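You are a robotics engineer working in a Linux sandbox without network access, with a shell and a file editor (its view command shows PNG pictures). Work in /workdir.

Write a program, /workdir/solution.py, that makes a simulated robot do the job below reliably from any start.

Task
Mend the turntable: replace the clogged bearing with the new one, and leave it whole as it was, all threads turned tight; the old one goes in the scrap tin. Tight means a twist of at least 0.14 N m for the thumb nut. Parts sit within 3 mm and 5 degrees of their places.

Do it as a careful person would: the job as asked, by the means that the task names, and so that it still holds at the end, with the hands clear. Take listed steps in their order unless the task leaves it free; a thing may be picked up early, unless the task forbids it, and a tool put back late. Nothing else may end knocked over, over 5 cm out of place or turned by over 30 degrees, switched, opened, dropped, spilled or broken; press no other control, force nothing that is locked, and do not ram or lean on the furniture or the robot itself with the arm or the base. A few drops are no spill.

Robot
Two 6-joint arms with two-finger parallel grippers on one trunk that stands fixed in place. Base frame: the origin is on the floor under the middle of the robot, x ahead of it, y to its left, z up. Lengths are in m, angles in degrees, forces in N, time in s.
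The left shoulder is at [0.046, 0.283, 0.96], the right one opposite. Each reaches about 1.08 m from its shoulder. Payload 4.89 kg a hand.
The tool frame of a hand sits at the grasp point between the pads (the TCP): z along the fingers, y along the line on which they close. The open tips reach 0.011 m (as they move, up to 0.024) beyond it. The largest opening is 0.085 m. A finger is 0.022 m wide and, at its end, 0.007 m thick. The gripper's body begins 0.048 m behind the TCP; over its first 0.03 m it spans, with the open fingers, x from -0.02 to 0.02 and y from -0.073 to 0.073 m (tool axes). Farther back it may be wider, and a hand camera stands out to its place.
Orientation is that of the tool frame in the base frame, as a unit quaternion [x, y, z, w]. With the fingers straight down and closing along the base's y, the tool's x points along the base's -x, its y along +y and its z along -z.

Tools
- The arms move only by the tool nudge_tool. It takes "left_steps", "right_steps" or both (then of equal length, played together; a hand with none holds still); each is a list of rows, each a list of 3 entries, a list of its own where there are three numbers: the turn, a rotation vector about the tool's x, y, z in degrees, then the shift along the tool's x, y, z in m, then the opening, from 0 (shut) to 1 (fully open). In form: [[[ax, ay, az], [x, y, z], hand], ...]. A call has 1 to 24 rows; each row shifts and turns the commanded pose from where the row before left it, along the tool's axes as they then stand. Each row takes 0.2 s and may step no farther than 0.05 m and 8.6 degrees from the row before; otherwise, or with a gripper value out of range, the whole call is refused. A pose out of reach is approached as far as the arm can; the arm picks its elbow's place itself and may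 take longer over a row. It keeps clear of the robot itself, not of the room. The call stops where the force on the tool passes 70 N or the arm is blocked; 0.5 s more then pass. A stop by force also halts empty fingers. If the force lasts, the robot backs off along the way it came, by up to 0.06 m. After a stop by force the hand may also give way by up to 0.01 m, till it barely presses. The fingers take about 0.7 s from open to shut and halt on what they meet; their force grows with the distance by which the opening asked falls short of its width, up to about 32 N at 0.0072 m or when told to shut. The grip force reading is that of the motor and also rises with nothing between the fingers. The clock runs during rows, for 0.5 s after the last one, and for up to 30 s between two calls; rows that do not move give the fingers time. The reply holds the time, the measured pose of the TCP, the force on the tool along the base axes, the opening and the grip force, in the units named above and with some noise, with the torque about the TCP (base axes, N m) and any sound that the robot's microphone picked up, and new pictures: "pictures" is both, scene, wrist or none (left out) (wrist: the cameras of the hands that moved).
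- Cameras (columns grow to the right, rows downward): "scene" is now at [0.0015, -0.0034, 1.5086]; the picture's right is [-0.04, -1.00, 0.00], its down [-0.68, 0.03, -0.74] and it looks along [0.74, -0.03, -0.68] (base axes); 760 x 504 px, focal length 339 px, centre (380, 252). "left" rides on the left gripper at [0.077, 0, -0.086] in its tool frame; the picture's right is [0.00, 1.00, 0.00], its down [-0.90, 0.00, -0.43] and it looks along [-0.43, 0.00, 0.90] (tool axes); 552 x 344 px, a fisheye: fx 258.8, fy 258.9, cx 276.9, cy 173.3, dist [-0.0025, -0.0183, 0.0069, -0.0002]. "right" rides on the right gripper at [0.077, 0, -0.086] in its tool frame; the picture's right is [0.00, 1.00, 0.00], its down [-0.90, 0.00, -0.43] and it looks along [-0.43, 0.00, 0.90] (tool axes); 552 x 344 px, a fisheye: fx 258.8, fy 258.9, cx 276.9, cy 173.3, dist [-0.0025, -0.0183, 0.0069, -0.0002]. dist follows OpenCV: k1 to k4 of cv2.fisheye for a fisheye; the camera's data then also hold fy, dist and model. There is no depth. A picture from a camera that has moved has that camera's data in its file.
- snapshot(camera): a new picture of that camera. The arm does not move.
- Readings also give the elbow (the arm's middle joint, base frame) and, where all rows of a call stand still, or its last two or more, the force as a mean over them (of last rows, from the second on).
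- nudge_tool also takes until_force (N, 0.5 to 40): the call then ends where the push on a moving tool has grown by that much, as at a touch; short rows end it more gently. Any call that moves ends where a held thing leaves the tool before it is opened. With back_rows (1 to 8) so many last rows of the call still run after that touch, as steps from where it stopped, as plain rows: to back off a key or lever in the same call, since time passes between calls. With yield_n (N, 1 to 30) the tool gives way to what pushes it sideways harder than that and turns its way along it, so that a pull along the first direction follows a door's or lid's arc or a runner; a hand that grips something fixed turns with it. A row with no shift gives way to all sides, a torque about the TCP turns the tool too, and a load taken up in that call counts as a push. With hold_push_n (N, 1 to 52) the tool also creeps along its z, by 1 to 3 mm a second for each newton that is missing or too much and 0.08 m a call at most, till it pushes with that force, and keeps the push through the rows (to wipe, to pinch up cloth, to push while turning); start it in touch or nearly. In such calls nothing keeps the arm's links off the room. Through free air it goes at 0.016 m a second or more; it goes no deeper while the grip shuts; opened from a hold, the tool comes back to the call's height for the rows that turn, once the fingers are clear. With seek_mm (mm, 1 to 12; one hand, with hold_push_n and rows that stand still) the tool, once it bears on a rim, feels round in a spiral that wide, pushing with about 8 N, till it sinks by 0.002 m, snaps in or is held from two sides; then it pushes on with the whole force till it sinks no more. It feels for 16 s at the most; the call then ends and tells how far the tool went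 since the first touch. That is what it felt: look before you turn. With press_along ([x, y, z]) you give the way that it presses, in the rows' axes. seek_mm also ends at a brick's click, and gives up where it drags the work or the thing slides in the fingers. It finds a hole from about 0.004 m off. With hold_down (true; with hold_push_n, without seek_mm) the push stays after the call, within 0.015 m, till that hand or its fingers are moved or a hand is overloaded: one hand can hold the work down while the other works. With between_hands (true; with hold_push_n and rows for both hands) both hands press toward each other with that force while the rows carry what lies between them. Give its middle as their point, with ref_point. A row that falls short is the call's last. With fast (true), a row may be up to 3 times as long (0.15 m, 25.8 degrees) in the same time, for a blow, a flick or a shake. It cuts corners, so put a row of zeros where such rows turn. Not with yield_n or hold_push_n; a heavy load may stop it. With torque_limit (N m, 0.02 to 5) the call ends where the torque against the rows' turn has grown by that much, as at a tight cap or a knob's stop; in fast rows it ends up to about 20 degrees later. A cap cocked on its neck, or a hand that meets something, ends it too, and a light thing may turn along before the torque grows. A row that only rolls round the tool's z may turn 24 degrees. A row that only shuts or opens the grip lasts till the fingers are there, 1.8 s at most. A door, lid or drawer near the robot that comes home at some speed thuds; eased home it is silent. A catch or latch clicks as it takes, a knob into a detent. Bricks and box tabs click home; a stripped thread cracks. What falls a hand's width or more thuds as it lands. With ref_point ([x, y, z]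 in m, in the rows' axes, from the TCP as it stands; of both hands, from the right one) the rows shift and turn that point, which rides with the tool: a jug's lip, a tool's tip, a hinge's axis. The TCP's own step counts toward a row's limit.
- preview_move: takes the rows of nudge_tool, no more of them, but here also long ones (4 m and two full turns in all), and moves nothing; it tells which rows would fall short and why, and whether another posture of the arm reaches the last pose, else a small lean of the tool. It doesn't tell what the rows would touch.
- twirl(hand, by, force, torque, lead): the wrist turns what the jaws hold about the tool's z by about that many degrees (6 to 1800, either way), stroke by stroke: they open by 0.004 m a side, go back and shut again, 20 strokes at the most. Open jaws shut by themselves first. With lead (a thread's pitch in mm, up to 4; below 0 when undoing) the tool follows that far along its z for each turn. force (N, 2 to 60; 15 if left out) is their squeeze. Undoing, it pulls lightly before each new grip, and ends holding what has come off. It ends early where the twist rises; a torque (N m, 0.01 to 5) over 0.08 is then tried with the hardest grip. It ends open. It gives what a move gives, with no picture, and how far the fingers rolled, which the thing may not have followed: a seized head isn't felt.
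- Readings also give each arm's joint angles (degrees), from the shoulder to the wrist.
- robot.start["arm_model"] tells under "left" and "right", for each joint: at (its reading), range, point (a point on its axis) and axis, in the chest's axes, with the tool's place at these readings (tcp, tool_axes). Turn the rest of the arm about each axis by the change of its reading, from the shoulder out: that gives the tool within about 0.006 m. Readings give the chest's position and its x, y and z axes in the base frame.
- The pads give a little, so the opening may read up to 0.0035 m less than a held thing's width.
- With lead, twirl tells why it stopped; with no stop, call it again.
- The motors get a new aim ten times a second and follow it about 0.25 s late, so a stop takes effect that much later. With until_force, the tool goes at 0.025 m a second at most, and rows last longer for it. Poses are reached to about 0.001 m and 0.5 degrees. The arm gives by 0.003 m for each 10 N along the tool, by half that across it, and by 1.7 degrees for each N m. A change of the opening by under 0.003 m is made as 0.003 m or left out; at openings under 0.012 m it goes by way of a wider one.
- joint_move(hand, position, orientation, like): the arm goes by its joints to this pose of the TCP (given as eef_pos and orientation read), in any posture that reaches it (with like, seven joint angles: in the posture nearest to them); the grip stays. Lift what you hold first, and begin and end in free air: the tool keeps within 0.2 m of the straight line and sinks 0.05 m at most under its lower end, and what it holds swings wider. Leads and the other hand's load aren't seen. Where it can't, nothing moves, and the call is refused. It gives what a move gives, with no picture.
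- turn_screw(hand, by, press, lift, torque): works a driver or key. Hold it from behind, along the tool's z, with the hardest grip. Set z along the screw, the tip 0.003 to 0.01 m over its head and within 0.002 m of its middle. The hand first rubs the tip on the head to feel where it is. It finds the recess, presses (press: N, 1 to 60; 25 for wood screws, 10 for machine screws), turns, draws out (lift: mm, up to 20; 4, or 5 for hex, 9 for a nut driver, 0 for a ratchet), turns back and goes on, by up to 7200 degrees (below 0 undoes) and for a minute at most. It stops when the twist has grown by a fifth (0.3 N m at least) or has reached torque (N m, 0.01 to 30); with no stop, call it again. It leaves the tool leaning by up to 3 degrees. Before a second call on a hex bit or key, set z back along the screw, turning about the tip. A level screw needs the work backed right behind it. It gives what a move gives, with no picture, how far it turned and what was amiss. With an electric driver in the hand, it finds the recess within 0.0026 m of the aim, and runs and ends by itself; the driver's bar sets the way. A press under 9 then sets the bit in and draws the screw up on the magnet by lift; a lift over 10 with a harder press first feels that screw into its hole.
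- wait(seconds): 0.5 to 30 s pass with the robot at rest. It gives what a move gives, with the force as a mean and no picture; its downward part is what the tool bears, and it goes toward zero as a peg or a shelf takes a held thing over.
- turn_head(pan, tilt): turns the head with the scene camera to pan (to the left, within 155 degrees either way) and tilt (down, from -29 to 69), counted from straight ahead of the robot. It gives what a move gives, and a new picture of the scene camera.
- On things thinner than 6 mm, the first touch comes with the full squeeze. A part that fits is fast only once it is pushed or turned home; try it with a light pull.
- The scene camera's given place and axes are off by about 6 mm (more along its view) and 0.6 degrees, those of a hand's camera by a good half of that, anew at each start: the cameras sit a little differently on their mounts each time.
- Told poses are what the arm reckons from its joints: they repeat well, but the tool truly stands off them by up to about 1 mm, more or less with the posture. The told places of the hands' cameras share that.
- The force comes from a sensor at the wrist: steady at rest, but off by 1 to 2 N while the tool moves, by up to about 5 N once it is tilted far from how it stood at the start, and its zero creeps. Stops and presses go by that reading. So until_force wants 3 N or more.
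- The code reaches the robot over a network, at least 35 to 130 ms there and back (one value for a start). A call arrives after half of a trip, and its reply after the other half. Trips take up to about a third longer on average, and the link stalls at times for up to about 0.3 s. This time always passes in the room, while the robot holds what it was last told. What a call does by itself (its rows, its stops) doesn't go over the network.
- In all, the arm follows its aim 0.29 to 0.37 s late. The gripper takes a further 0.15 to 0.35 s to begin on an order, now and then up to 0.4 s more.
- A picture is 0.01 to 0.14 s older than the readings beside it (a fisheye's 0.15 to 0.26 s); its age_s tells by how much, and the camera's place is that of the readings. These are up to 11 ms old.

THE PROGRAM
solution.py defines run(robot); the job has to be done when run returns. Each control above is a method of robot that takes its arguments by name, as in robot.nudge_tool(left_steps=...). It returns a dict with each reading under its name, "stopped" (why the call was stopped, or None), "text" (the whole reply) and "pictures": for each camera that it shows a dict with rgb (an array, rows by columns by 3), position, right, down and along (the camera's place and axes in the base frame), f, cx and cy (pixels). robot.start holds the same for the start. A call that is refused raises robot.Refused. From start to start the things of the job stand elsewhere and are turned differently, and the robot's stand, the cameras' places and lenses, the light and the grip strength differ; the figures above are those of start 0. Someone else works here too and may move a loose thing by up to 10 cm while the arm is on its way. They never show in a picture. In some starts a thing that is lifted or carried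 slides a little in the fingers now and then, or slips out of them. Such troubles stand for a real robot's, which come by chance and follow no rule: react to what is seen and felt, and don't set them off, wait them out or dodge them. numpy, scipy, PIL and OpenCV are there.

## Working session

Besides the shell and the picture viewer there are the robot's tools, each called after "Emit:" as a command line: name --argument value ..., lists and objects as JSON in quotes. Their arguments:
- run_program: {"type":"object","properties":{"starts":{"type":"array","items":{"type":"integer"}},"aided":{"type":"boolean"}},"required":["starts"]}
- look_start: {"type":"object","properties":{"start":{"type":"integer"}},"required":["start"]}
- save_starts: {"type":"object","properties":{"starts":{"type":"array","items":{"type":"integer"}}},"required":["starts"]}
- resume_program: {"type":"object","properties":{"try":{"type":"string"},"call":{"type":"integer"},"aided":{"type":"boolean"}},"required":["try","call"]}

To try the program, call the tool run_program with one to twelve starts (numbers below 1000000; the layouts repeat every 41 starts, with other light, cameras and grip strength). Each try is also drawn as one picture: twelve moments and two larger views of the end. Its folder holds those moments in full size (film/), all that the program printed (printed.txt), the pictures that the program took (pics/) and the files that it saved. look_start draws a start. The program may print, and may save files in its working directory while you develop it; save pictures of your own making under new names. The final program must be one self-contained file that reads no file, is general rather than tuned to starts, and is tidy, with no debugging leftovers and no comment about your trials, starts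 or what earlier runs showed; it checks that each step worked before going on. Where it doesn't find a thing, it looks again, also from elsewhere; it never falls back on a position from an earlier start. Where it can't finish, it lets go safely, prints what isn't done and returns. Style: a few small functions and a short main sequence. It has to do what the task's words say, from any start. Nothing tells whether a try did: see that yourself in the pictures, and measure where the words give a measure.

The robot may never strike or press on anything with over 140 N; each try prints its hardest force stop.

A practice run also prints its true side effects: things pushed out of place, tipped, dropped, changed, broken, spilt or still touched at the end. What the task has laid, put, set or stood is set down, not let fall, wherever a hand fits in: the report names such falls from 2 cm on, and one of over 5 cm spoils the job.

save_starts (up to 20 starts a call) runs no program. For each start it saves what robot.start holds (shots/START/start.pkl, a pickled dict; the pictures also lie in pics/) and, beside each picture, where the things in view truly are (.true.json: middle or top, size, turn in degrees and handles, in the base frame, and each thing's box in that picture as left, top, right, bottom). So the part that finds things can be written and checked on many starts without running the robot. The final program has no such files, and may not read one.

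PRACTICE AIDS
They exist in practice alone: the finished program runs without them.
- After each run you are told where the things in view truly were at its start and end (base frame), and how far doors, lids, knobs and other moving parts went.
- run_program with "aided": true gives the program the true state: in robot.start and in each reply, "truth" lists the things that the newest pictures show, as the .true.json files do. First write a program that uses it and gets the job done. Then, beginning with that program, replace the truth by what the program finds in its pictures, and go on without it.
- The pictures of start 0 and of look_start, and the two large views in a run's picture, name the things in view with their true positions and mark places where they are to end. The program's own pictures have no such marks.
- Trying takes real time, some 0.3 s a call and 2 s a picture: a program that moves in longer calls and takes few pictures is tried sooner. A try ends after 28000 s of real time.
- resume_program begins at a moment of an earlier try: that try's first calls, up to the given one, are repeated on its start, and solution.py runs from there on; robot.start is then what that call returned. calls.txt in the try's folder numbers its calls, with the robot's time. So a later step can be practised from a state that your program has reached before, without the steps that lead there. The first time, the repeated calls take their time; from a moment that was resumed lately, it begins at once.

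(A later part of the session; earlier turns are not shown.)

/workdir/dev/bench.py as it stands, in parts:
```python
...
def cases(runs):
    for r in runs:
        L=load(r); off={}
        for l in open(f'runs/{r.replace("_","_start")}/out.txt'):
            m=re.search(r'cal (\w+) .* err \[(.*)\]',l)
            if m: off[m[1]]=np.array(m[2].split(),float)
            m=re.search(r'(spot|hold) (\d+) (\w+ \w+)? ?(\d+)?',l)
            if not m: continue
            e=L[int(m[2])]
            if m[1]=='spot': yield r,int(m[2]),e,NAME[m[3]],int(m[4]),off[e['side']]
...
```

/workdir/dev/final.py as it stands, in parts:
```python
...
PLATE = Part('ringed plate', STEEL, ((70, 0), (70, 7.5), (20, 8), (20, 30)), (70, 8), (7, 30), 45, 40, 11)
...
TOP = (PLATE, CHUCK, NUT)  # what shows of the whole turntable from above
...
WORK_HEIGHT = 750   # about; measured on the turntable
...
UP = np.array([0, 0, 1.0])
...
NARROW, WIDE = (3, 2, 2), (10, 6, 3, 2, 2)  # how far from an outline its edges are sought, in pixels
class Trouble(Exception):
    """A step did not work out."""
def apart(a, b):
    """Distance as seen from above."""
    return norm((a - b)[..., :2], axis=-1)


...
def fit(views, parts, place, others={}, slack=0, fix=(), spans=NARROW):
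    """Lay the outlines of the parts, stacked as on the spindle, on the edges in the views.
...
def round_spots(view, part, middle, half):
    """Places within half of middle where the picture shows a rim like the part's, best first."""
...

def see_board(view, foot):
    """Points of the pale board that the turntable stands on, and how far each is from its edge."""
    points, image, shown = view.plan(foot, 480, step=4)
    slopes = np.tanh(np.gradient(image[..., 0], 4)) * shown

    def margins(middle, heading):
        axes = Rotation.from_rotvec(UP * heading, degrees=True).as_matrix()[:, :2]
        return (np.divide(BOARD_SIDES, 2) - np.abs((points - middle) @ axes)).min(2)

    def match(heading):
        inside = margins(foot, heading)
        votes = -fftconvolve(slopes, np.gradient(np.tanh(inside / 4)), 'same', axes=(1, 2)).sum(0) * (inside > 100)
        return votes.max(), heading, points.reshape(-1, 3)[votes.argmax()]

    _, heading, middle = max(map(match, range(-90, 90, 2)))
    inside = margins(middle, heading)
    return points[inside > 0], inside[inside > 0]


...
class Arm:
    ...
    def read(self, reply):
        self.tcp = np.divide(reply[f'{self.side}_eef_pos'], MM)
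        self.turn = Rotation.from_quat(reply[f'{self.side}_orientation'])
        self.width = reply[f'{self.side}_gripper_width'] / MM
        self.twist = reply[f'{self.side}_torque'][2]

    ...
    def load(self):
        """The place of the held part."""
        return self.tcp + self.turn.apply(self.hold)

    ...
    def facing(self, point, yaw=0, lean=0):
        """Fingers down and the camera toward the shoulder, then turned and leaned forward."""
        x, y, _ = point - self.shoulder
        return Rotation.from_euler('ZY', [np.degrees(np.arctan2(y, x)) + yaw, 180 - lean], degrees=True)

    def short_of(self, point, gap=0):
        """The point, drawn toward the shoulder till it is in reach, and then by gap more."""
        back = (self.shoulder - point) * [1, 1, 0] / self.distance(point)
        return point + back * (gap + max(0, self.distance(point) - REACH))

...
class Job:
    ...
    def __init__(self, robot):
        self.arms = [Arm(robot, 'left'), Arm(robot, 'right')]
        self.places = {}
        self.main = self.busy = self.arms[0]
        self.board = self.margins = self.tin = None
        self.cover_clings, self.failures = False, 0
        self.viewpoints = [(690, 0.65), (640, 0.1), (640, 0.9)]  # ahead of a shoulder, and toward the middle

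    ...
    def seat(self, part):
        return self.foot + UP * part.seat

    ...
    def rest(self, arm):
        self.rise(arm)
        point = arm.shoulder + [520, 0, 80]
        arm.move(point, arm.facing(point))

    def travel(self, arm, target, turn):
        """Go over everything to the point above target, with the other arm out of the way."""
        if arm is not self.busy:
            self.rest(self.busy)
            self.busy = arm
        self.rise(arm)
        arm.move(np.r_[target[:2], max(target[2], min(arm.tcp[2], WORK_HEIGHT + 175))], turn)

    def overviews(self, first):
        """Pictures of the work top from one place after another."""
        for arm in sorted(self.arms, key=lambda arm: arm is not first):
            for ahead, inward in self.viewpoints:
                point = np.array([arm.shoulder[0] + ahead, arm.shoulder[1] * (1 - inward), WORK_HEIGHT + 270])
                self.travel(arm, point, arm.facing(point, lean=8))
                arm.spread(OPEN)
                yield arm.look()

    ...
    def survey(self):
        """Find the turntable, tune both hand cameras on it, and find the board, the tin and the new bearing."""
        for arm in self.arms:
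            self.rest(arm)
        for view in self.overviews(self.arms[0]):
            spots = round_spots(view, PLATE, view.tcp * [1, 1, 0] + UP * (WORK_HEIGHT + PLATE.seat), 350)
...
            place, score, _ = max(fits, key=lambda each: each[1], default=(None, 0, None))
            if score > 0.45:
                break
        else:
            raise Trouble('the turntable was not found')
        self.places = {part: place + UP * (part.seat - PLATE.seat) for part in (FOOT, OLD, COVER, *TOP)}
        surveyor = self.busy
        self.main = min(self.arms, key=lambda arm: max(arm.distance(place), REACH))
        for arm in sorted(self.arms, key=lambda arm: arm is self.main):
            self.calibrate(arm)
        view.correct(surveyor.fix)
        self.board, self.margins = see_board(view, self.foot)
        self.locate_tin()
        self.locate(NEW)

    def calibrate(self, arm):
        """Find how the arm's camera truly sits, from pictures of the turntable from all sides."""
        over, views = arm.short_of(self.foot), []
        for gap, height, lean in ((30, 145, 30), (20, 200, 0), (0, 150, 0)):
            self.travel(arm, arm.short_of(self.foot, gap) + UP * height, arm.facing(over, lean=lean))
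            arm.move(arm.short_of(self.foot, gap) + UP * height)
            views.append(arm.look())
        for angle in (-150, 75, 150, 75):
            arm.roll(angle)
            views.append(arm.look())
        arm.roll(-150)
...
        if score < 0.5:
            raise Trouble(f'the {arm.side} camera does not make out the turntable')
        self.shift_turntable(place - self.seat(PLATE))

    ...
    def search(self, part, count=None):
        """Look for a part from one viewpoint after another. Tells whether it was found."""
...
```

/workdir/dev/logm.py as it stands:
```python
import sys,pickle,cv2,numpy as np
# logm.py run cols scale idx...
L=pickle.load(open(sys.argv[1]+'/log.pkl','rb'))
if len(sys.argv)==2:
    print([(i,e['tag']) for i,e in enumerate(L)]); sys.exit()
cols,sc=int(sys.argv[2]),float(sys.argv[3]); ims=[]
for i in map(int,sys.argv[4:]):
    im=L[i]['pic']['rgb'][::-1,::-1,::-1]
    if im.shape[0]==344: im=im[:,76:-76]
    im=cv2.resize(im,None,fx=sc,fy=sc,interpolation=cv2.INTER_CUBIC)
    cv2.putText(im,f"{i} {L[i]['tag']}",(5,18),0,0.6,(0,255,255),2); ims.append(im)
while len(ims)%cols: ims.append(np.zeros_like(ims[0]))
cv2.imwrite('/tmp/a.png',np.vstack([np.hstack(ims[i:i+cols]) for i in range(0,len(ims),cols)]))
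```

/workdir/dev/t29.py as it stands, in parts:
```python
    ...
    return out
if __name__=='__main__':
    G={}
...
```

View /tmp/a.png

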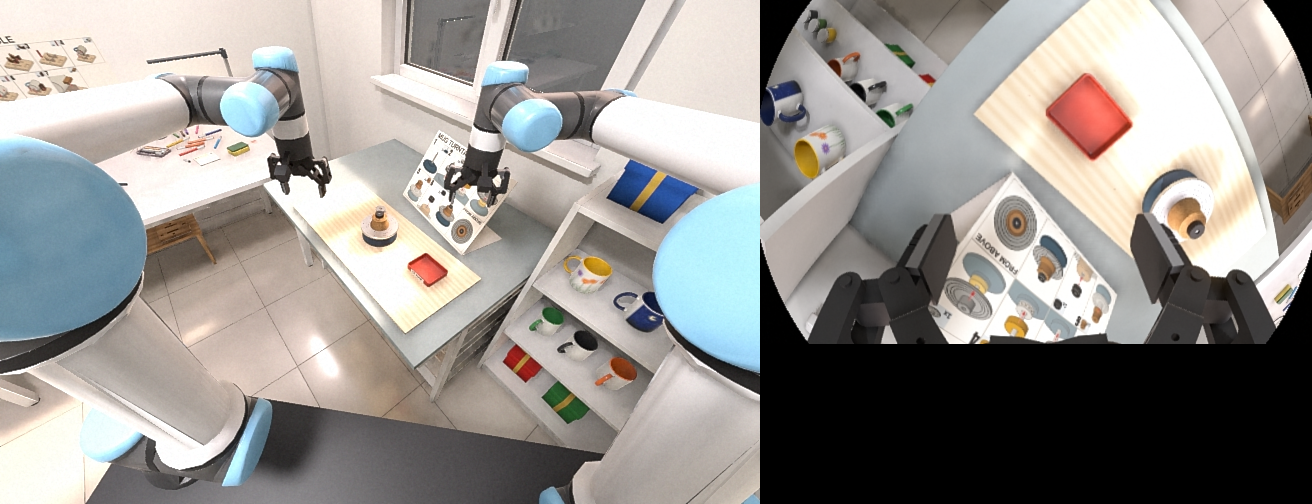

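```bash
cd /workdir && cat > dev/t31.py <<'E'
import sys,json; sys.path.insert(0,'dev'); from t27 import *
def ray(f,u,v):
    d=json.load(open(f)); A=np.column_stack([d[k] for k in('right','down','along')]); x,y=(u-d['cx'])/d['f'],(v-d['cy'])/d['f']
    if 'dist' in d:
        t=np.hypot(x,y); w=np.array([x/t*np.sin(t),y/t*np.sin(t),np.cos(t)])
    else: w=np.array([x,y,1.])
    return np.array(d['position'])*1e3,A@w/np.linalg.norm(w)
def tri(*R):
    M=[np.eye(3)-np.outer(w,w) for _,w in R]; p=np.linalg.solve(sum(M),sum(m@o for m,(o,_) in zip(M,R))); return p,[np.linalg.norm(m@(p-o)).round() for m,(o,_) in zip(M,R)]
S='runs/029_start26/pics/000_scene.json'; H='runs/029_start26/pics/000_right.json'
print('yellow mug rim',tri(ray(S,597,267),ray(H,48,158)))
print('blue mug rim',tri(ray(S,653,303),ray(H,8,102)))
# the shelf's upright front edge next to the table: floor point, then its top
o,w=ray(S,480,367); p=o-w*o[2]/w[2]; print('shelf foot',p)
o,w=ray(S,575,204); k=np.hypot(*(p-o)[:2])/np.hypot(*w[:2]); top=o+w*k; print('shelf top corner',top)
for n,uv in dict(front=(660,240),back=(612,172),box0=(607,197),box1=(663,222)).items():
    o,w=ray(S,*uv); print(n,o+w*(top[2]-o[2])/w[2])
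print(json.load(open(H))['position'])
E
python dev/t31.py
```

```text
yellow mug rim (array([ 671.84, -571.27,  811.72]), [np.float64(3.0), np.float64(3.0)])
blue mug rim (array([ 544.92, -667.38,  820.07]), [np.float64(5.0), np.float64(5.0)])
shelf foot [ 659.27 -415.52    0.  ]
shelf top corner [ 668.86 -400.3  1042.26]
front [ 555.95 -550.29 1042.26]
back [ 848.21 -557.01 1042.26]
box0 [ 713.53 -494.31 1042.26]
box1 [ 624.9  -589.47 1042.26]
[0.5428, -0.1287, 1.1469]
```

```bash
cd /workdir && python - <<'E'
s=open('dev/final.py').read()
def rep(a,b):
    global s
    assert s.count(a)==1,a
    s=s.replace(a,b)
rep("point = arm.shoulder + [520, 0, 80]","point = arm.shoulder * [1, 0.75, 1] + [460, 0, 160]")
rep("(640, 0.1)","(640, 0.3)")
rep("""                point = np.array([arm.shoulder[0] + ahead, arm.shoulder[1] * (1 - inward), WORK_HEIGHT + 270])
                self.travel(arm, point, arm.facing(point, lean=8))
""","""                point = np.array([arm.shoulder[0] + ahead, arm.shoulder[1] * (1 - inward), WORK_HEIGHT])
                if self.board is not None:  # over the board no furniture is in the way
                    point = self.board[apart(self.board, point).argmin()]
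                self.travel(arm, point + UP * 270, arm.facing(point, lean=8))
""")
open('dev/final.py','w').write(s)
E
cat dev/final.py dev/hook.py > solution.py
```

```text
(no output)
```

Emit:
run_program --starts '[38,29,67,64,76,79,62,81]' --aided true

```text
start 38: the program ran to its end; ended at 725 s after 479 calls; force stops 0; side effects: none; picture: runs/031_start38/film.png
truly, at the start (base frame, m): new bearing middle [0.828, 0.102, 0.756], turned 38.0 degrees; ringed plate middle [0.865, -0.05, 0.81], turned -90.0 degrees; cork chuck middle [0.865, -0.05, 0.822], turned -90.0 degrees; thumb nut middle [0.865, -0.05, 0.851], turned -90.0 degrees; scrap tin top [0.885, -0.29, 0.754], turned -90.0 degrees; scrap tin middle [0.885, -0.29, 0.762], turned -90.0 degrees
truly, at the end (base frame, m): new bearing middle [0.866, -0.05, 0.786], turned 21.0 degrees; ringed plate middle [0.866, -0.05, 0.81], turned -90.0 degrees; cork chuck middle [0.866, -0.05, 0.822], turned -90.0 degrees; thumb nut middle [0.866, -0.05, 0.851], turned 158.0 degrees; clogged bearing middle [0.887, -0.291, 0.76], turned -114.0 degrees; scrap tin top [0.885, -0.29, 0.754], turned -90.0 degrees
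The turntable is mended.

start 29: the program ran to its end; ended at 758 s after 475 calls; force stops 0; side effects: none; picture: runs/031_start29/film.png
truly, at the start (base frame, m): new bearing middle [0.887, 0.23, 0.756], turned 69.0 degrees; ringed plate middle [0.865, -0.05, 0.81], turned -90.0 degrees; cork chuck middle [0.865, -0.05, 0.822], turned -90.0 degrees; thumb nut middle [0.865, -0.05, 0.851], turned -90.0 degrees; scrap tin top [0.885, -0.29, 0.754], turned -90.0 degrees; scrap tin middle [0.885, -0.29, 0.762], turned -90.0 degrees
truly, at the end (base frame, m): new bearing middle [0.864, -0.05, 0.786], turned 42.0 degrees; ringed plate middle [0.865, -0.05, 0.81], turned -90.0 degrees; cork chuck middle [0.864, -0.05, 0.822], turned -85.0 degrees; thumb nut middle [0.865, -0.05, 0.851], turned 159.0 degrees; clogged bearing middle [0.884, -0.29, 0.76], turned -115.0 degrees; scrap tin top [0.885, -0.29, 0.754], turned -90.0 degrees
Trouble: the cork chuck is not as it was.
The turntable is mended.

start 67: the program ran to its end; ended at 783 s after 483 calls; force stops 0; side effects: none; picture: runs/031_start67/film.png
truly, at the start (base frame, m): new bearing middle [0.938, 0.148, 0.756], turned -125.0 degrees; ringed plate middle [0.788, 0.131, 0.81], turned -135.0 degrees; cork chuck middle [0.788, 0.131, 0.822], turned -135.0 degrees; thumb nut middle [0.788, 0.131, 0.851], turned -135.0 degrees; scrap tin top [0.633, -0.053, 0.754], turned -135.0 degrees; scrap tin middle [0.633, -0.053, 0.762], turned -135.0 degrees
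truly, at the end (base frame, m): ringed plate middle [0.789, 0.131, 0.81], turned -135.0 degrees; cork chuck middle [0.789, 0.13, 0.822], turned -132.0 degrees; thumb nut middle [0.789, 0.13, 0.851], turned 112.0 degrees; clogged bearing middle [0.632, -0.055, 0.76], turned -55.0 degrees; scrap tin top [0.633, -0.053, 0.754], turned -135.0 degrees
Trouble: the clogged bearing is not as it was.
The turntable is mended.

start 64: the program ran to its end; ended at 712 s after 450 calls; force stops 0; side effects: none; picture: runs/031_start64/film.png
truly, at the start (base frame, m): new bearing middle [0.867, 0.1, 0.756], turned 77.0 degrees; ringed plate middle [0.865, -0.05, 0.81], turned -90.0 degrees; cork chuck middle [0.865, -0.05, 0.822], turned -90.0 degrees; thumb nut middle [0.865, -0.05, 0.851], turned -90.0 degrees; scrap tin top [0.885, -0.29, 0.754], turned -90.0 degrees; turntable foot middle [0.865, -0.05, 0.802], turned -90.0 degrees; repair ware board middle [0.845, -0.05, 0.745], turned -90.0 degrees; scrap tin middle [0.885, -0.29, 0.762], turned -90.0 degrees
truly, at the end (base frame, m): new bearing middle [0.865, -0.051, 0.786], turned 57.0 degrees; ringed plate middle [0.866, -0.05, 0.81], turned -90.0 degrees; cork chuck middle [0.866, -0.05, 0.822], turned -89.0 degrees; thumb nut middle [0.865, -0.05, 0.851], turned 155.0 degrees; clogged bearing middle [0.885, -0.29, 0.76], turned -114.0 degrees; scrap tin top [0.885, -0.29, 0.754], turned -90.0 degrees
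The turntable is mended.

start 76: the program ran to its end; ended at 810 s after 514 calls; force stops 0; side effects: none; picture: runs/031_start76/film.png
truly, at the start (base frame, m): new bearing middle [0.934, 0.159, 0.756], turned -119.0 degrees; ringed plate middle [0.865, -0.05, 0.81], turned -90.0 degrees; cork chuck middle [0.865, -0.05, 0.822], turned -90.0 degrees; thumb nut middle [0.865, -0.05, 0.851], turned -90.0 degrees; scrap tin top [0.885, -0.29, 0.754], turned -90.0 degrees; scrap tin middle [0.885, -0.29, 0.762], turned -90.0 degrees
truly, at the end (base frame, m): new bearing middle [0.865, -0.05, 0.786], turned -144.0 degrees; ringed plate middle [0.865, -0.05, 0.81], turned -90.0 degrees; cork chuck middle [0.865, -0.051, 0.822], turned -87.0 degrees; thumb nut middle [0.865, -0.05, 0.851], turned 159.0 degrees; clogged bearing middle [0.885, -0.29, 0.76], turned -114.0 degrees; scrap tin top [0.885, -0.29, 0.754], turned -90.0 degrees
Trouble: the new bearing slipped out of the fingers.
Trouble: the new bearing slipped out of the fingers.
The turntable is mended.

start 79: the program ran to its end; ended at 277 s after 225 calls; force stops 0; side effects: none; picture: runs/031_start79/film.png
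truly, at the start (base frame, m): new bearing middle [0.828, 0.102, 0.756], turned 38.0 degrees; ringed plate middle [0.865, -0.05, 0.81], turned -90.0 degrees; cork chuck middle [0.865, -0.05, 0.822], turned -90.0 degrees; thumb nut middle [0.865, -0.05, 0.851], turned -90.0 degrees; scrap tin top [0.885, -0.29, 0.754], turned -90.0 degrees; scrap tin middle [0.885, -0.29, 0.762], turned -90.0 degrees; turntable foot middle [0.865, -0.05, 0.802], turned -90.0 degrees; repair ware board middle [0.845, -0.05, 0.745], turned -90.0 degrees
truly, at the end (base frame, m): new bearing middle [0.828, 0.102, 0.756], turned 38.0 degrees; ringed plate middle [0.865, -0.05, 0.81], turned -90.0 degrees; cork chuck middle [0.865, -0.05, 0.822], turned -90.0 degrees; thumb nut middle [0.865, -0.05, 0.851], turned -90.0 degrees; scrap tin top [0.885, -0.29, 0.754], turned -90.0 degrees
Trouble: the fingers did not close on the thumb nut.
Trouble: the fingers did not close on the thumb nut.
Trouble: the fingers did not close on the thumb nut.
Trouble: the fingers did not close on the thumb nut.
Trouble: the fingers did not close on the thumb nut.
Trouble: the fingers did not close on the thumb nut.
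Trouble: the fingers did not close on the thumb nut.
Given up: the fingers did not close on the thumb nut. Not done: taking the turntable apart, scrapping the clogged bearing, building the turntable up with the new bearing.

start 62: the program ran to its end; ended at 718 s after 466 calls; force stops 0; side effects: none; picture: runs/031_start62/film.png
truly, at the start (base frame, m): new bearing middle [0.796, 0.293, 0.756], turned 30.0 degrees; ringed plate middle [0.865, 0.1, 0.81], turned -90.0 degrees; cork chuck middle [0.865, 0.1, 0.822], turned -90.0 degrees; thumb nut middle [0.865, 0.1, 0.851], turned -90.0 degrees; scrap tin top [0.885, -0.14, 0.754], turned -90.0 degrees; turntable foot middle [0.865, 0.1, 0.802], turned -90.0 degrees; repair ware board middle [0.845, 0.1, 0.745], turned -90.0 degrees
truly, at the end (base frame, m): ringed plate middle [0.864, 0.1, 0.81], turned -90.0 degrees; cork chuck middle [0.864, 0.1, 0.822], turned -91.0 degrees; thumb nut middle [0.865, 0.1, 0.851], turned 147.0 degrees; clogged bearing middle [0.885, -0.141, 0.76], turned -114.0 degrees; scrap tin top [0.885, -0.14, 0.754], turned -90.0 degrees
The turntable is mended.

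start 81: the program ran to its end; ended at 673 s after 425 calls; force stops 0; side effects: none; picture: runs/031_start81/film.png
truly, at the start (base frame, m): new bearing middle [0.812, 0.198, 0.756], turned 28.0 degrees; ringed plate middle [0.815, -0.05, 0.81], turned -90.0 degrees; cork chuck middle [0.815, -0.05, 0.822], turned -90.0 degrees; thumb nut middle [0.815, -0.05, 0.851], turned -90.0 degrees; scrap tin top [0.835, -0.29, 0.754], turned -90.0 degrees; scrap tin middle [0.835, -0.29, 0.762], turned -90.0 degrees; turntable foot middle [0.815, -0.05, 0.802], turned -90.0 degrees; repair ware board middle [0.795, -0.05, 0.745], turned -90.0 degrees
truly, at the end (base frame, m): ringed plate middle [0.814, -0.051, 0.81], turned -90.0 degrees; cork chuck middle [0.815, -0.051, 0.822], turned -78.0 degrees; thumb nut middle [0.815, -0.05, 0.851], turned 158.0 degrees; clogged bearing middle [0.833, -0.291, 0.76], turned -117.0 degrees; scrap tin top [0.835, -0.29, 0.754], turned -90.0 degrees
The turntable is mended.
```

```bash
cd /workdir && head -40 runs/031_start79/out.txt | cut -c1-190; grep -h -A4 " unscrew" runs/031_start38/out.txt | cut -c1-150; python - <<'E'
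import pickle,glob,numpy as np
W=[]
for f in sorted(glob.glob('/workdir/runs/0[23][1379]_*/log.pkl')):
    L=pickle.load(open(f,'rb')); W+=[round(e['w']*1e3,1) for e in L if 20<e['w']*1e3<37]
print(np.unique(np.round(np.array(W)*2)/2,return_counts=True))
E
python dev/logm.py runs/031_start79 | tr -d "'" | cut -c1-900
```

```text
   0.0  survey
  33.7   cal left [ 1.5  6.7 -9.3  0.3 -0.4  1.6] [871.9 -55.6 754.6] err [ 6.9 -5.6  4.6] None
  66.0   cal right [  1.5  11.7 -15.4  -0.4  -0.2   0. ] [864.9 -49.8 773.4] err [-0.1  0.2 23.4] None
  73.5   search new bearing
  76.5    spot 16 new bearing 4 None true [828. 102. 750.] 0
  76.5    spot 16 new bearing 450 [827.1 102.4 773.4] err [-0.9  0.4 23.4] 0
  76.5  park thumb nut
  76.5   pick right thumb nut
  83.0    spot 17 thumb nut 25 [864.9 -49.8 867. ] err [-0.1  0.2 23. ] 0
  87.3    spot 18 thumb nut 5 [864.9 -49.7 867. ] err [-0.1  0.3 23. ] 0
  90.7    settled [ 0.2 -1. ]
  90.7    unscrew right
  98.5     settled [-0.1 -0.8]
 100.1      TROUBLE the fingers did not close on the thumb nut
 100.1  make_safe
 105.0   inspect
 107.0  foot [864.9 -49.8 773.4] err [-0.1  0.2 23.4] None
 107.0  park thumb nut
 107.0   pick right thumb nut
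 112.6    spot 20 thumb nut 25 [865.  -49.9 867. ] err [-0.   0.1 23. ] 0
 116.6    spot 21 thumb nut 5 [865.  -49.7 867. ] err [ 0.   0.3 23. ] 0
 120.0    settled [-0.1  0.4]
 120.0    unscrew right
 127.5     settled [-0.5  1. ]
 129.0      TROUBLE the fingers did not close on the thumb nut
 129.0  make_safe
 134.1   inspect
 136.1  foot [864.9 -49.8 773.4] err [-0.1  0.2 23.4] None
 136.1  park thumb nut
 136.1   pick right thumb nut
 141.9    spot 23 thumb nut 25 [864.8 -49.9 867. ] err [-0.2  0.1 23. ] 0
 145.9    spot 24 thumb nut 5 [865.1 -50.  867. ] err [ 0.1  0.  23. ] 0
 149.3    settled [ 0.1 -0.5]
 149.3    unscrew right
 156.8     settled [0.3 0.6]
 158.3      TROUBLE the fingers did not close on the thumb nut
 158.3  make_safe
 163.1   inspect
 165.1  foot [864.9 -49.8 773.4] err [-0.1  0.2 23.4] None
 165.1  park thumb nut
  85.5    unscrew right
  93.2     settled [0.2 0.6]
 103.3     settled [ 0.2 -0.1]
 115.0     settled [-0.2 -0. ]
 128.4     settled [-0.6 -0.8]
(array([30.5, 31. , 31.5, 32. ]), array([19, 20, 58, 50]))
[(0, survey ), (1, survey ), (2, survey ), (3, survey ), (4, survey ), (5, survey ), (6, survey ), (7, survey ), (8, survey ), (9, survey ), (10, survey ), (11, survey ), (12, survey ), (13, survey ), (14, survey ), (15, survey ), (16, search new bearing), (17, pick thumb nut), (18, pick thumb nut), (19, inspect ), (20, pick thumb nut), (21, pick thumb nut), (22, inspect ), (23, pick thumb nut), (24, pick thumb nut), (25, inspect ), (26, pick thumb nut), (27, pick thumb nut), (28, inspect ), (29, pick thumb nut), (30, pick thumb nut), (31, inspect ), (32, pick thumb nut), (33, pick thumb nut), (34, inspect ), (35, pick thumb nut), (36, pick thumb nut)]
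```

```bash
cd /workdir && cat > dev/t32.py <<'E'
import sys; sys.path.insert(0,'dev'); from t9 import *
L=load('031_79'); T=np.array([865,-50,795.])
print('first guess',L[1]['places']['ringed plate']-T)
v=mk(L[0]); spots=F.round_spots(v,F.PLATE,v.tcp*[1,1,0]+F.UP*795,350)
for s in spots[:3]: q,sc,_=F.fit([v],F.TOP,s,slack=10,spans=F.WIDE); print(s-T,q-T,sc)
for a in (1,8):
    fix=[e['fix'] for e in L[15:] if e['side']==L[a]['side']]
    for e in L[a:a+7]:
        v=mk(e); g=e['places']['ringed plate']
        fits=[F.fit([v],F.TOP,s,slack=20,spans=F.WIDE) for s in (g,*F.round_spots(v,F.PLATE,g,60)[:2])]
        print(e['side'],v.tcp-T,[(q-T,round(float(s),2)) for q,s,_ in fits])
E
python dev/t32.py | sed 's/array//g'; python dev/logm.py runs/031_start79 4 0.9 0 1 2 3 8 9 10 11
```

```text
first guess [10.37 -4.93 -6.43]
[3.3 2.7 0. ] [10.37 -4.93 -6.43] 0.8968358519301515
[-13.2  22.2   0. ] [-8.07 14.5  -6.08] 0.38506754131277304
[ 6.3 26.7  0. ] [ 2.97 36.27  4.04] 0.36721079605541124
left [-57.4  34.4  93.9] [(([ 8.11, -4.97, -1.44]), 0.95), (([ 8.1 , -4.97, -1.44]), 0.95), (([-9.11, 11.93, -5.03]), 0.35)]
left [-49.7  28.9 148.6] [(([ 6.7 , -4.32, -6.06]), 0.96), (([ 6.69, -4.32, -6.05]), 0.96), (([ -4.14, -37.13,  -8.95]), 0.25)]
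left [-32.2  19.9  98.2] [(([ 6.5 , -4.22, -6.04]), 0.97), (([ 6.5 , -4.22, -6.03]), 0.97), (([29.46, 11.9 , -8.5 ]), 0.3)]
left [-32.   19.7  97.9] [(([ 11.01,  -2.93, -11.69]), 0.31), (([-3.52,  6.33, -6.01]), 0.88), (([  7.31, -14.07,  -8.45]), 0.25)]
left [-32.1  19.7  98. ] [(([ 11.62,  -1.51, -12.86]), 0.34), (([ 5.62,  4.88, -6.36]), 0.86), (([ 4.73, 40.13, -8.67]), 0.23)]
left [-32.1  19.8  98.2] [(([  5.56,  -5.72, -11.91]), 0.4), (([-2.02, -7.4 , -5.86]), 0.91), (([16.59, -2.37, -3.99]), 0.32)]
left [-31.9  19.7  98.6] [(([ 11.79,  -5.06, -10.59]), 0.25), (([-7.24,  0.09, -5.79]), 0.88), (([12.  ,  3.28, -8.49]), 0.25)]
right [-19.9 -17.1 105.1] [(([ 7.03, -4.6 ,  2.43]), 0.3), (([-5.61, -2.74,  0.81]), 0.89), (([ 9.06, -6.  ,  5.27]), 0.25)]
right [-11.1 -14.2 159.9] [(([  7.88,   0.52, -18.66]), 0.53), (([-4.63, -2.55,  3.51]), 0.85), (([ -5.47, -30.05,   3.67]), 0.37)]
right [  6.5  -5.6 110.2] [(([ 7.78, -6.61, -0.65]), 0.29), (([-4.62, -2.7 ,  4.21]), 0.84), (([ -2.73, -31.15,   7.27]), 0.31)]
right [  6.5  -5.5 109.7] [(([5.16, 0.63, 3.5 ]), 0.92), (([5.16, 0.63, 3.5 ]), 0.92), (([21.6 , -2.11,  4.37]), 0.31)]
right [  6.5  -5.6 110.2] [(([ 1.31, -4.71,  3.75]), 0.86), (([ 1.31, -4.71,  3.75]), 0.87), (([11.81, -6.32,  2.66]), 0.29)]
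right [  6.5  -5.5 109.6] [(([ 3.73, -4.09,  9.36]), 0.34), (([-4.22,  3.62,  4.37]), 0.92), (([12.56, 12.48,  2.8 ]), 0.34)]
right [  6.4  -5.6 109.5] [(([ 5.95, -4.67,  3.57]), 0.29), (([2.19, 4.77, 3.67]), 0.84), (([20.71, 10.56,  4.75]), 0.31)]
```

View /tmp/a.png

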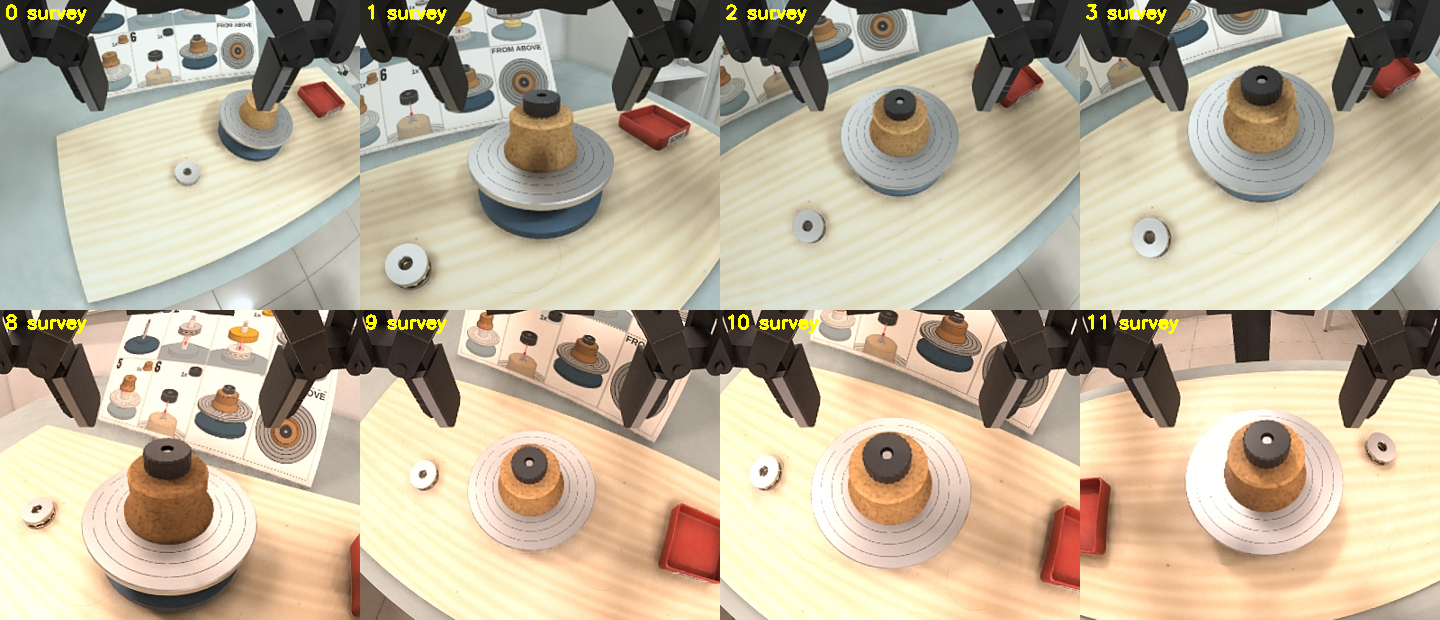

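```bash
cd /workdir && cp dev/final.py dev/final_v31.py && python - <<'E'
s=open('dev/final.py').read()
def rep(a,b):
    global s
    assert s.count(a)==1,a
    s=s.replace(a,b)
rep("def see_board(view, foot):",'''def see_turntable(view, middle, half):
    """The place of the whole turntable's plate within half of middle, or None."""
    fits = [fit([view], TOP, spot, slack=15, spans=WIDE) for spot in round_spots(view, PLATE, middle, half)[:3]]
    place, score, _ = max(fits, key=lambda each: each[1], default=(None, 0, None))
    return place if score > 0.55 else None


def tune_camera(views, middle):
    """The plate's place and the camera's fix on which all these views of the whole turntable agree."""
    places = [see_turntable(view, middle, 60) for view in views]
    if any(place is None for place in places):
        raise Trouble('a hand camera does not make out the turntable')
    rough = np.linalg.pinv(np.vstack([np.c_[np.eye(3), -view.axes] for view in views])) @ np.concatenate(places)
    place, _, fix = fit(views, TOP, rough[:3], slack=20, fix=np.r_[rough[3:], 0, 0, 0], spans=WIDE[1:])
    if any(fit([view], TOP, place, spans=[2])[1] < 0.55 for view in views):
        raise Trouble('the pictures of the turntable disagree')
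    return place, fix


def see_board(view, foot):''')
rep("""            spots = round_spots(view, PLATE, view.tcp * [1, 1, 0] + UP * (WORK_HEIGHT + PLATE.seat), 350)
            fits = [fit([view], TOP, spot, slack=10, spans=WIDE) for spot in spots[:3]]
            place, score, _ = max(fits, key=lambda each: each[1], default=(None, 0, None))
            if score > 0.45:
                break
""","""            place = see_turntable(view, np.r_[view.tcp[:2], WORK_HEIGHT + PLATE.seat], 350)
            if place is not None:
                break
""")
rep("        over, views = arm.short_of(self.foot), []\n","        over, views, arm.fix = arm.short_of(self.foot), [], np.zeros(6)\n")
rep("""        place, score, arm.fix = fit(views, TOP, self.seat(PLATE), slack=20, fix=arm.fix, spans=(16, *WIDE))
        if score < 0.5:
            raise Trouble(f'the {arm.side} camera does not make out the turntable')
""","""        place, arm.fix = tune_camera(views, self.seat(PLATE))
""")
open('dev/final.py','w').write(s)
E
cat > dev/t33.py <<'E'
import sys,re,glob; sys.path.insert(0,'dev'); from t9 import *
def work(r):
    L=load(r); out=[]
    old={m[1]:np.array(m[2].split(),float) for l in open(f'runs/{r.replace("_","_start")}/out.txt') if (m:=re.search(r'cal (\w+) .* err \[(.*)\]',l))}
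    if not all(e['tag'].startswith('survey') for e in L[:15]): return []
    T=tp(L[1],F.PLATE); v=mk(L[0]); first=F.see_turntable(v,np.r_[v.tcp[:2],795],350)
    for a in (1,8):
        V=[mk(e) for e in L[a:a+7]]; g=L[a]['places']['ringed plate']; t0=time.time()
        s0=min(max(F.fit([v],F.TOP,s,slack=15,spans=F.WIDE)[1] for s in F.round_spots(v,F.PLATE,g,60)[:1]) for v in V); t0=time.time()
        try: p,fix=F.tune_camera(V,g)
        except F.Trouble as x: print(r,a,x); continue
        t0=time.time()-t0
        out.append((r,*(p-T),*old[L[a]['side']],s0,min(F.fit([v],F.TOP,p,spans=[2])[1] for v in V),t0,99 if first is None else np.linalg.norm(first-T)))
    return out
if __name__=='__main__':
    R=[]
    with Pool(2) as P:
        for x in P.imap(work,sys.argv[1:]): R+=x
    a=np.array([x[1:] for x in R]); print(len(a),'\nmed',np.median(a,0),'\nsd',a.std(0),'\nmin',a.min(0),'\nmax',a.max(0))
    for x in R:
        if max(map(abs,x[1:7]))>1.4 or min(x[7:9])<0.65 or x[-1]>20: print(x[0],np.array(x[1:]))
E
export OMP_NUM_THREADS=1 OPENBLAS_NUM_THREADS=1; time python dev/t33.py $(ls runs/02[1379]_*/log.pkl runs/031_*/log.pkl runs/017_*/log.pkl | sed 's/runs.//; s/start//; s/.log.pkl//')
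```

```text
102 
med [-0.   -0.06 -0.12  0.   -0.1  -0.1   0.84  0.84  3.06  6.06] 
sd [0.32 0.4  0.53 0.75 0.68 2.41 0.09 0.03 0.18 2.49] 
min [-0.73 -1.22 -1.26 -0.7  -5.6  -1.3   0.27  0.74  2.48  1.98] 
max [ 0.76  0.88  1.5   6.9   0.9  23.4   0.91  0.91  3.54 15.18]
017_54 [-0.22  0.13  1.5  -0.2   0.1   1.5   0.82  0.8   3.13  6.26]
021_84 [ 0.07 -0.3  -0.17  0.1  -0.3  -0.2   0.31  0.75  3.3  11.23]
021_89 [ 0.22 -0.1   0.64  0.2  -0.1   0.6   0.27  0.84  3.07  8.03]
027_123 [-0.22 -0.18 -1.15 -0.2  -0.2  -1.1   0.39  0.87  3.43 15.18]
031_79 [ 0.15 -0.16 -0.15  6.9  -5.6   4.6   0.86  0.88  3.06 13.15]
031_79 [-0.25  0.17  0.16 -0.1   0.2  23.4   0.83  0.82  3.09 13.15]
real	3m55.915s
user	7m40.799s
sys	0m4.617s
```

```bash
cd /workdir && sed -i 's/round_spots(view, PLATE, middle, half)\[:3\]/round_spots(view, PLATE, middle, half)[:5]/' dev/final.py && cat dev/final.py dev/hook.py > solution.py
```

```text
(no output)
```

Emit:
run_program --starts '[79,61,63,65,66,68,69,70,71,72,73,108]' --aided true

```text
start 79: the program ran to its end; ended at 734 s after 470 calls; force stops 0; side effects: none; picture: runs/032_start79/film.png
truly, at the start (base frame, m): new bearing middle [0.828, 0.102, 0.756], turned 38.0 degrees; ringed plate middle [0.865, -0.05, 0.81], turned -90.0 degrees; cork chuck middle [0.865, -0.05, 0.822], turned -90.0 degrees; thumb nut middle [0.865, -0.05, 0.851], turned -90.0 degrees; scrap tin top [0.885, -0.29, 0.754], turned -90.0 degrees; scrap tin middle [0.885, -0.29, 0.762], turned -90.0 degrees; turntable foot middle [0.865, -0.05, 0.802], turned -90.0 degrees; repair ware board middle [0.845, -0.05, 0.745], turned -90.0 degrees
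truly, at the end (base frame, m): new bearing middle [0.865, -0.05, 0.786], turned 23.0 degrees; ringed plate middle [0.865, -0.05, 0.81], turned -90.0 degrees; cork chuck middle [0.865, -0.051, 0.822], turned -84.0 degrees; thumb nut middle [0.865, -0.05, 0.851], turned 162.0 degrees; clogged bearing middle [0.884, -0.29, 0.76], turned -113.0 degrees; scrap tin top [0.885, -0.29, 0.754], turned -90.0 degrees
Trouble: the cork chuck is not as it was.
The turntable is mended.

start 61: the program ran to its end; ended at 665 s after 428 calls; force stops 0; side effects: none; picture: runs/032_start61/film.png
truly, at the start (base frame, m): new bearing middle [0.838, 0.287, 0.756], turned 6.0 degrees; ringed plate middle [0.815, 0.0, 0.81], turned -90.0 degrees; cork chuck middle [0.815, 0.0, 0.822], turned -90.0 degrees; thumb nut middle [0.815, 0.0, 0.851], turned -90.0 degrees; scrap tin top [0.835, -0.24, 0.754], turned -90.0 degrees
truly, at the end (base frame, m): ringed plate middle [0.814, 0.0, 0.81], turned -90.0 degrees; cork chuck middle [0.815, 0.0, 0.822], turned -90.0 degrees; thumb nut middle [0.815, 0.0, 0.851], turned 157.0 degrees; clogged bearing middle [0.835, -0.24, 0.76], turned -120.0 degrees; scrap tin top [0.835, -0.24, 0.754], turned -90.0 degrees
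The turntable is mended.

start 63: the program ran to its end; ended at 731 s after 451 calls; force stops 0; side effects: none; picture: runs/032_start63/film.png
truly, at the start (base frame, m): new bearing middle [0.904, 0.197, 0.756], turned 13.0 degrees; ringed plate middle [0.865, 0.05, 0.81], turned -90.0 degrees; cork chuck middle [0.865, 0.05, 0.822], turned -90.0 degrees; thumb nut middle [0.865, 0.05, 0.851], turned -90.0 degrees; scrap tin top [0.885, -0.19, 0.754], turned -90.0 degrees; scrap tin middle [0.885, -0.19, 0.762], turned -90.0 degrees
truly, at the end (base frame, m): ringed plate middle [0.865, 0.05, 0.81], turned -90.0 degrees; cork chuck middle [0.864, 0.051, 0.822], turned -90.0 degrees; thumb nut middle [0.865, 0.05, 0.851], turned 154.0 degrees; clogged bearing middle [0.884, -0.191, 0.76], turned -129.0 degrees; scrap tin top [0.885, -0.19, 0.754], turned -90.0 degrees
The turntable is mended.

start 65: the program ran to its end; ended at 293 s after 231 calls; force stops 0; side effects: none; picture: runs/032_start65/film.png
truly, at the start (base frame, m): new bearing middle [0.917, 0.167, 0.756], turned -81.0 degrees; ringed plate middle [0.815, 0.0, 0.81], turned -90.0 degrees; cork chuck middle [0.815, 0.0, 0.822], turned -90.0 degrees; thumb nut middle [0.815, 0.0, 0.851], turned -90.0 degrees; scrap tin top [0.835, -0.24, 0.754], turned -90.0 degrees; scrap tin middle [0.835, -0.24, 0.762], turned -90.0 degrees
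truly, at the end (base frame, m): new bearing middle [0.917, 0.167, 0.756], turned -81.0 degrees; ringed plate middle [0.815, 0.0, 0.81], turned -90.0 degrees; cork chuck middle [0.815, 0.0, 0.822], turned -90.0 degrees; thumb nut middle [0.815, 0.0, 0.851], turned -90.0 degrees; scrap tin top [0.835, -0.24, 0.754], turned -90.0 degrees
Trouble: a hand camera does not make out the turntable.
Trouble: a hand camera does not make out the turntable.
Trouble: a hand camera does not make out the turntable.
Trouble: a hand camera does not make out the turntable.
Trouble: a hand camera does not make out the turntable.
Trouble: a hand camera does not make out the turntable.
Trouble: a hand camera does not make out the turntable.
Given up: a hand camera does not make out the turntable. Not done: finding the turntable, taking the turntable apart, scrapping the clogged bearing, building the turntable up with the new bearing.

start 66: the program ran to its end; ended at 802 s after 490 calls; force stops 0; side effects: none; picture: runs/032_start66/film.png
truly, at the start (base frame, m): new bearing middle [0.831, 0.207, 0.756], turned -26.0 degrees; ringed plate middle [0.815, 0.05, 0.81], turned -90.0 degrees; cork chuck middle [0.815, 0.05, 0.822], turned -90.0 degrees; thumb nut middle [0.815, 0.05, 0.851], turned -90.0 degrees; scrap tin top [0.835, -0.19, 0.754], turned -90.0 degrees; scrap tin middle [0.835, -0.19, 0.762], turned -90.0 degrees; turntable foot middle [0.815, 0.05, 0.802], turned -90.0 degrees; repair ware board middle [0.795, 0.05, 0.745], turned -90.0 degrees
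truly, at the end (base frame, m): ringed plate middle [0.815, 0.05, 0.81], turned -90.0 degrees; cork chuck middle [0.814, 0.051, 0.822], turned -90.0 degrees; thumb nut middle [0.815, 0.05, 0.851], turned 153.0 degrees; clogged bearing middle [0.834, -0.19, 0.76], turned -123.0 degrees; scrap tin top [0.835, -0.19, 0.754], turned -90.0 degrees
Trouble: the pictures of the turntable disagree.
The turntable is mended.

start 68: the program ran to its end; ended at 643 s after 420 calls; force stops 0; side effects: none; picture: runs/032_start68/film.png
truly, at the start (base frame, m): new bearing middle [0.856, 0.068, 0.756], turned -121.0 degrees; ringed plate middle [0.815, -0.05, 0.81], turned -90.0 degrees; cork chuck middle [0.815, -0.05, 0.822], turned -90.0 degrees; thumb nut middle [0.815, -0.05, 0.851], turned -90.0 degrees; scrap tin top [0.835, -0.29, 0.754], turned -90.0 degrees; scrap tin middle [0.835, -0.29, 0.762], turned -90.0 degrees; turntable foot middle [0.815, -0.05, 0.802], turned -90.0 degrees; repair ware board middle [0.795, -0.05, 0.745], turned -90.0 degrees
truly, at the end (base frame, m): ringed plate middle [0.815, -0.051, 0.81], turned -90.0 degrees; cork chuck middle [0.816, -0.051, 0.822], turned -90.0 degrees; thumb nut middle [0.815, -0.05, 0.851], turned 154.0 degrees; clogged bearing middle [0.835, -0.291, 0.76], turned -117.0 degrees; scrap tin top [0.835, -0.29, 0.754], turned -90.0 degrees
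The turntable is mended.

start 69: the program ran to its end; ended at 697 s after 449 calls; force stops 0; side effects: none; picture: runs/032_start69/film.png
truly, at the start (base frame, m): new bearing middle [0.9, 0.32, 0.756], turned 119.0 degrees; ringed plate middle [0.815, 0.1, 0.81], turned -90.0 degrees; cork chuck middle [0.815, 0.1, 0.822], turned -90.0 degrees; thumb nut middle [0.815, 0.1, 0.851], turned -90.0 degrees; scrap tin top [0.835, -0.14, 0.754], turned -90.0 degrees; scrap tin middle [0.835, -0.14, 0.762], turned -90.0 degrees
truly, at the end (base frame, m): ringed plate middle [0.815, 0.1, 0.81], turned -90.0 degrees; cork chuck middle [0.816, 0.101, 0.822], turned -91.0 degrees; thumb nut middle [0.815, 0.1, 0.851], turned 147.0 degrees; clogged bearing middle [0.834, -0.14, 0.76], turned -102.0 degrees; scrap tin top [0.835, -0.14, 0.754], turned -90.0 degrees
The turntable is mended.

start 70: the program ran to its end; ended at 807 s after 522 calls; force stops 0; side effects: none; picture: runs/032_start70/film.png
truly, at the start (base frame, m): new bearing middle [0.887, 0.23, 0.756], turned 69.0 degrees; ringed plate middle [0.865, -0.05, 0.81], turned -90.0 degrees; cork chuck middle [0.865, -0.05, 0.822], turned -90.0 degrees; thumb nut middle [0.865, -0.05, 0.851], turned -90.0 degrees; scrap tin top [0.885, -0.29, 0.754], turned -90.0 degrees; scrap tin middle [0.885, -0.29, 0.762], turned -90.0 degrees
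truly, at the end (base frame, m): new bearing middle [0.865, -0.05, 0.786], turned 40.0 degrees; ringed plate middle [0.865, -0.05, 0.81], turned -90.0 degrees; cork chuck middle [0.865, -0.05, 0.822], turned -90.0 degrees; thumb nut middle [0.865, -0.05, 0.851], turned 164.0 degrees; clogged bearing middle [0.883, -0.29, 0.76], turned -115.0 degrees; scrap tin top [0.885, -0.29, 0.754], turned -90.0 degrees
Trouble: the new bearing slipped out of the fingers.
Trouble: the new bearing is not as it was.
Trouble: the new bearing has to be laid flat first.
The turntable is mended.

start 71: the program ran to its end; ended at 765 s after 469 calls; force stops 0; side effects: none; picture: runs/032_start71/film.png
truly, at the start (base frame, m): new bearing middle [0.898, 0.225, 0.756], turned -143.0 degrees; ringed plate middle [0.865, 0.05, 0.81], turned -90.0 degrees; cork chuck middle [0.865, 0.05, 0.822], turned -90.0 degrees; thumb nut middle [0.865, 0.05, 0.851], turned -90.0 degrees; scrap tin top [0.885, -0.19, 0.754], turned -90.0 degrees; scrap tin middle [0.885, -0.19, 0.762], turned -90.0 degrees
truly, at the end (base frame, m): ringed plate middle [0.865, 0.05, 0.81], turned -90.0 degrees; cork chuck middle [0.865, 0.049, 0.822], turned -90.0 degrees; thumb nut middle [0.865, 0.05, 0.851], turned -8.0 degrees; clogged bearing middle [0.884, -0.189, 0.76], turned -129.0 degrees; scrap tin top [0.885, -0.19, 0.754], turned -90.0 degrees
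The turntable is mended.

start 72: the program ran to its end; ended at 684 s after 431 calls; force stops 0; side effects: none; picture: runs/032_start72/film.png
truly, at the start (base frame, m): new bearing middle [0.872, 0.209, 0.756], turned 158.0 degrees; ringed plate middle [0.815, 0.0, 0.81], turned -90.0 degrees; cork chuck middle [0.815, 0.0, 0.822], turned -90.0 degrees; thumb nut middle [0.815, 0.0, 0.851], turned -90.0 degrees; scrap tin top [0.835, -0.24, 0.754], turned -90.0 degrees; scrap tin middle [0.835, -0.24, 0.762], turned -90.0 degrees
truly, at the end (base frame, m): ringed plate middle [0.815, 0.0, 0.81], turned -90.0 degrees; cork chuck middle [0.815, 0.0, 0.822], turned -90.0 degrees; thumb nut middle [0.815, 0.0, 0.851], turned 155.0 degrees; clogged bearing middle [0.835, -0.239, 0.76], turned -120.0 degrees; scrap tin top [0.835, -0.24, 0.754], turned -90.0 degrees
The turntable is mended.

start 73: the program ran to its end; ended at 734 s after 438 calls; force stops 0; side effects: none; picture: runs/032_start73/film.png
truly, at the start (base frame, m): new bearing middle [0.885, 0.18, 0.756], turned -133.0 degrees; ringed plate middle [0.865, 0.05, 0.81], turned -90.0 degrees; cork chuck middle [0.865, 0.05, 0.822], turned -90.0 degrees; thumb nut middle [0.865, 0.05, 0.851], turned -90.0 degrees; scrap tin top [0.885, -0.19, 0.754], turned -90.0 degrees; scrap tin middle [0.885, -0.19, 0.762], turned -90.0 degrees
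truly, at the end (base frame, m): ringed plate middle [0.864, 0.05, 0.81], turned -91.0 degrees; cork chuck middle [0.864, 0.05, 0.822], turned -91.0 degrees; thumb nut middle [0.864, 0.05, 0.851], turned 150.0 degrees; clogged bearing middle [0.883, -0.189, 0.76], turned -128.0 degrees; scrap tin top [0.885, -0.19, 0.754], turned -90.0 degrees
The turntable is mended.

start 108: the program ran to its end; ended at 790 s after 493 calls; force stops 0; side effects: none; picture: runs/032_start108/film.png
truly, at the start (base frame, m): new bearing middle [0.938, 0.148, 0.756], turned -125.0 degrees; ringed plate middle [0.788, 0.131, 0.81], turned -135.0 degrees; cork chuck middle [0.788, 0.131, 0.822], turned -135.0 degrees; thumb nut middle [0.788, 0.131, 0.851], turned -135.0 degrees; scrap tin top [0.633, -0.053, 0.754], turned -135.0 degrees; scrap tin middle [0.633, -0.053, 0.762], turned -135.0 degrees; repair ware board middle [0.774, 0.145, 0.745], turned -135.0 degrees; turntable foot middle [0.788, 0.131, 0.802], turned -135.0 degrees; turntable leaflet middle [0.959, -0.132, 0.873], turned -145.0 degrees
truly, at the end (base frame, m): ringed plate middle [0.789, 0.132, 0.81], turned -135.0 degrees; cork chuck middle [0.789, 0.132, 0.822], turned -134.0 degrees; thumb nut middle [0.789, 0.132, 0.851], turned 124.0 degrees; clogged bearing middle [0.633, -0.052, 0.76], turned 139.0 degrees; scrap tin top [0.633, -0.053, 0.754], turned -135.0 degrees
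Trouble: the new bearing is not as it was.
The turntable is mended.
```

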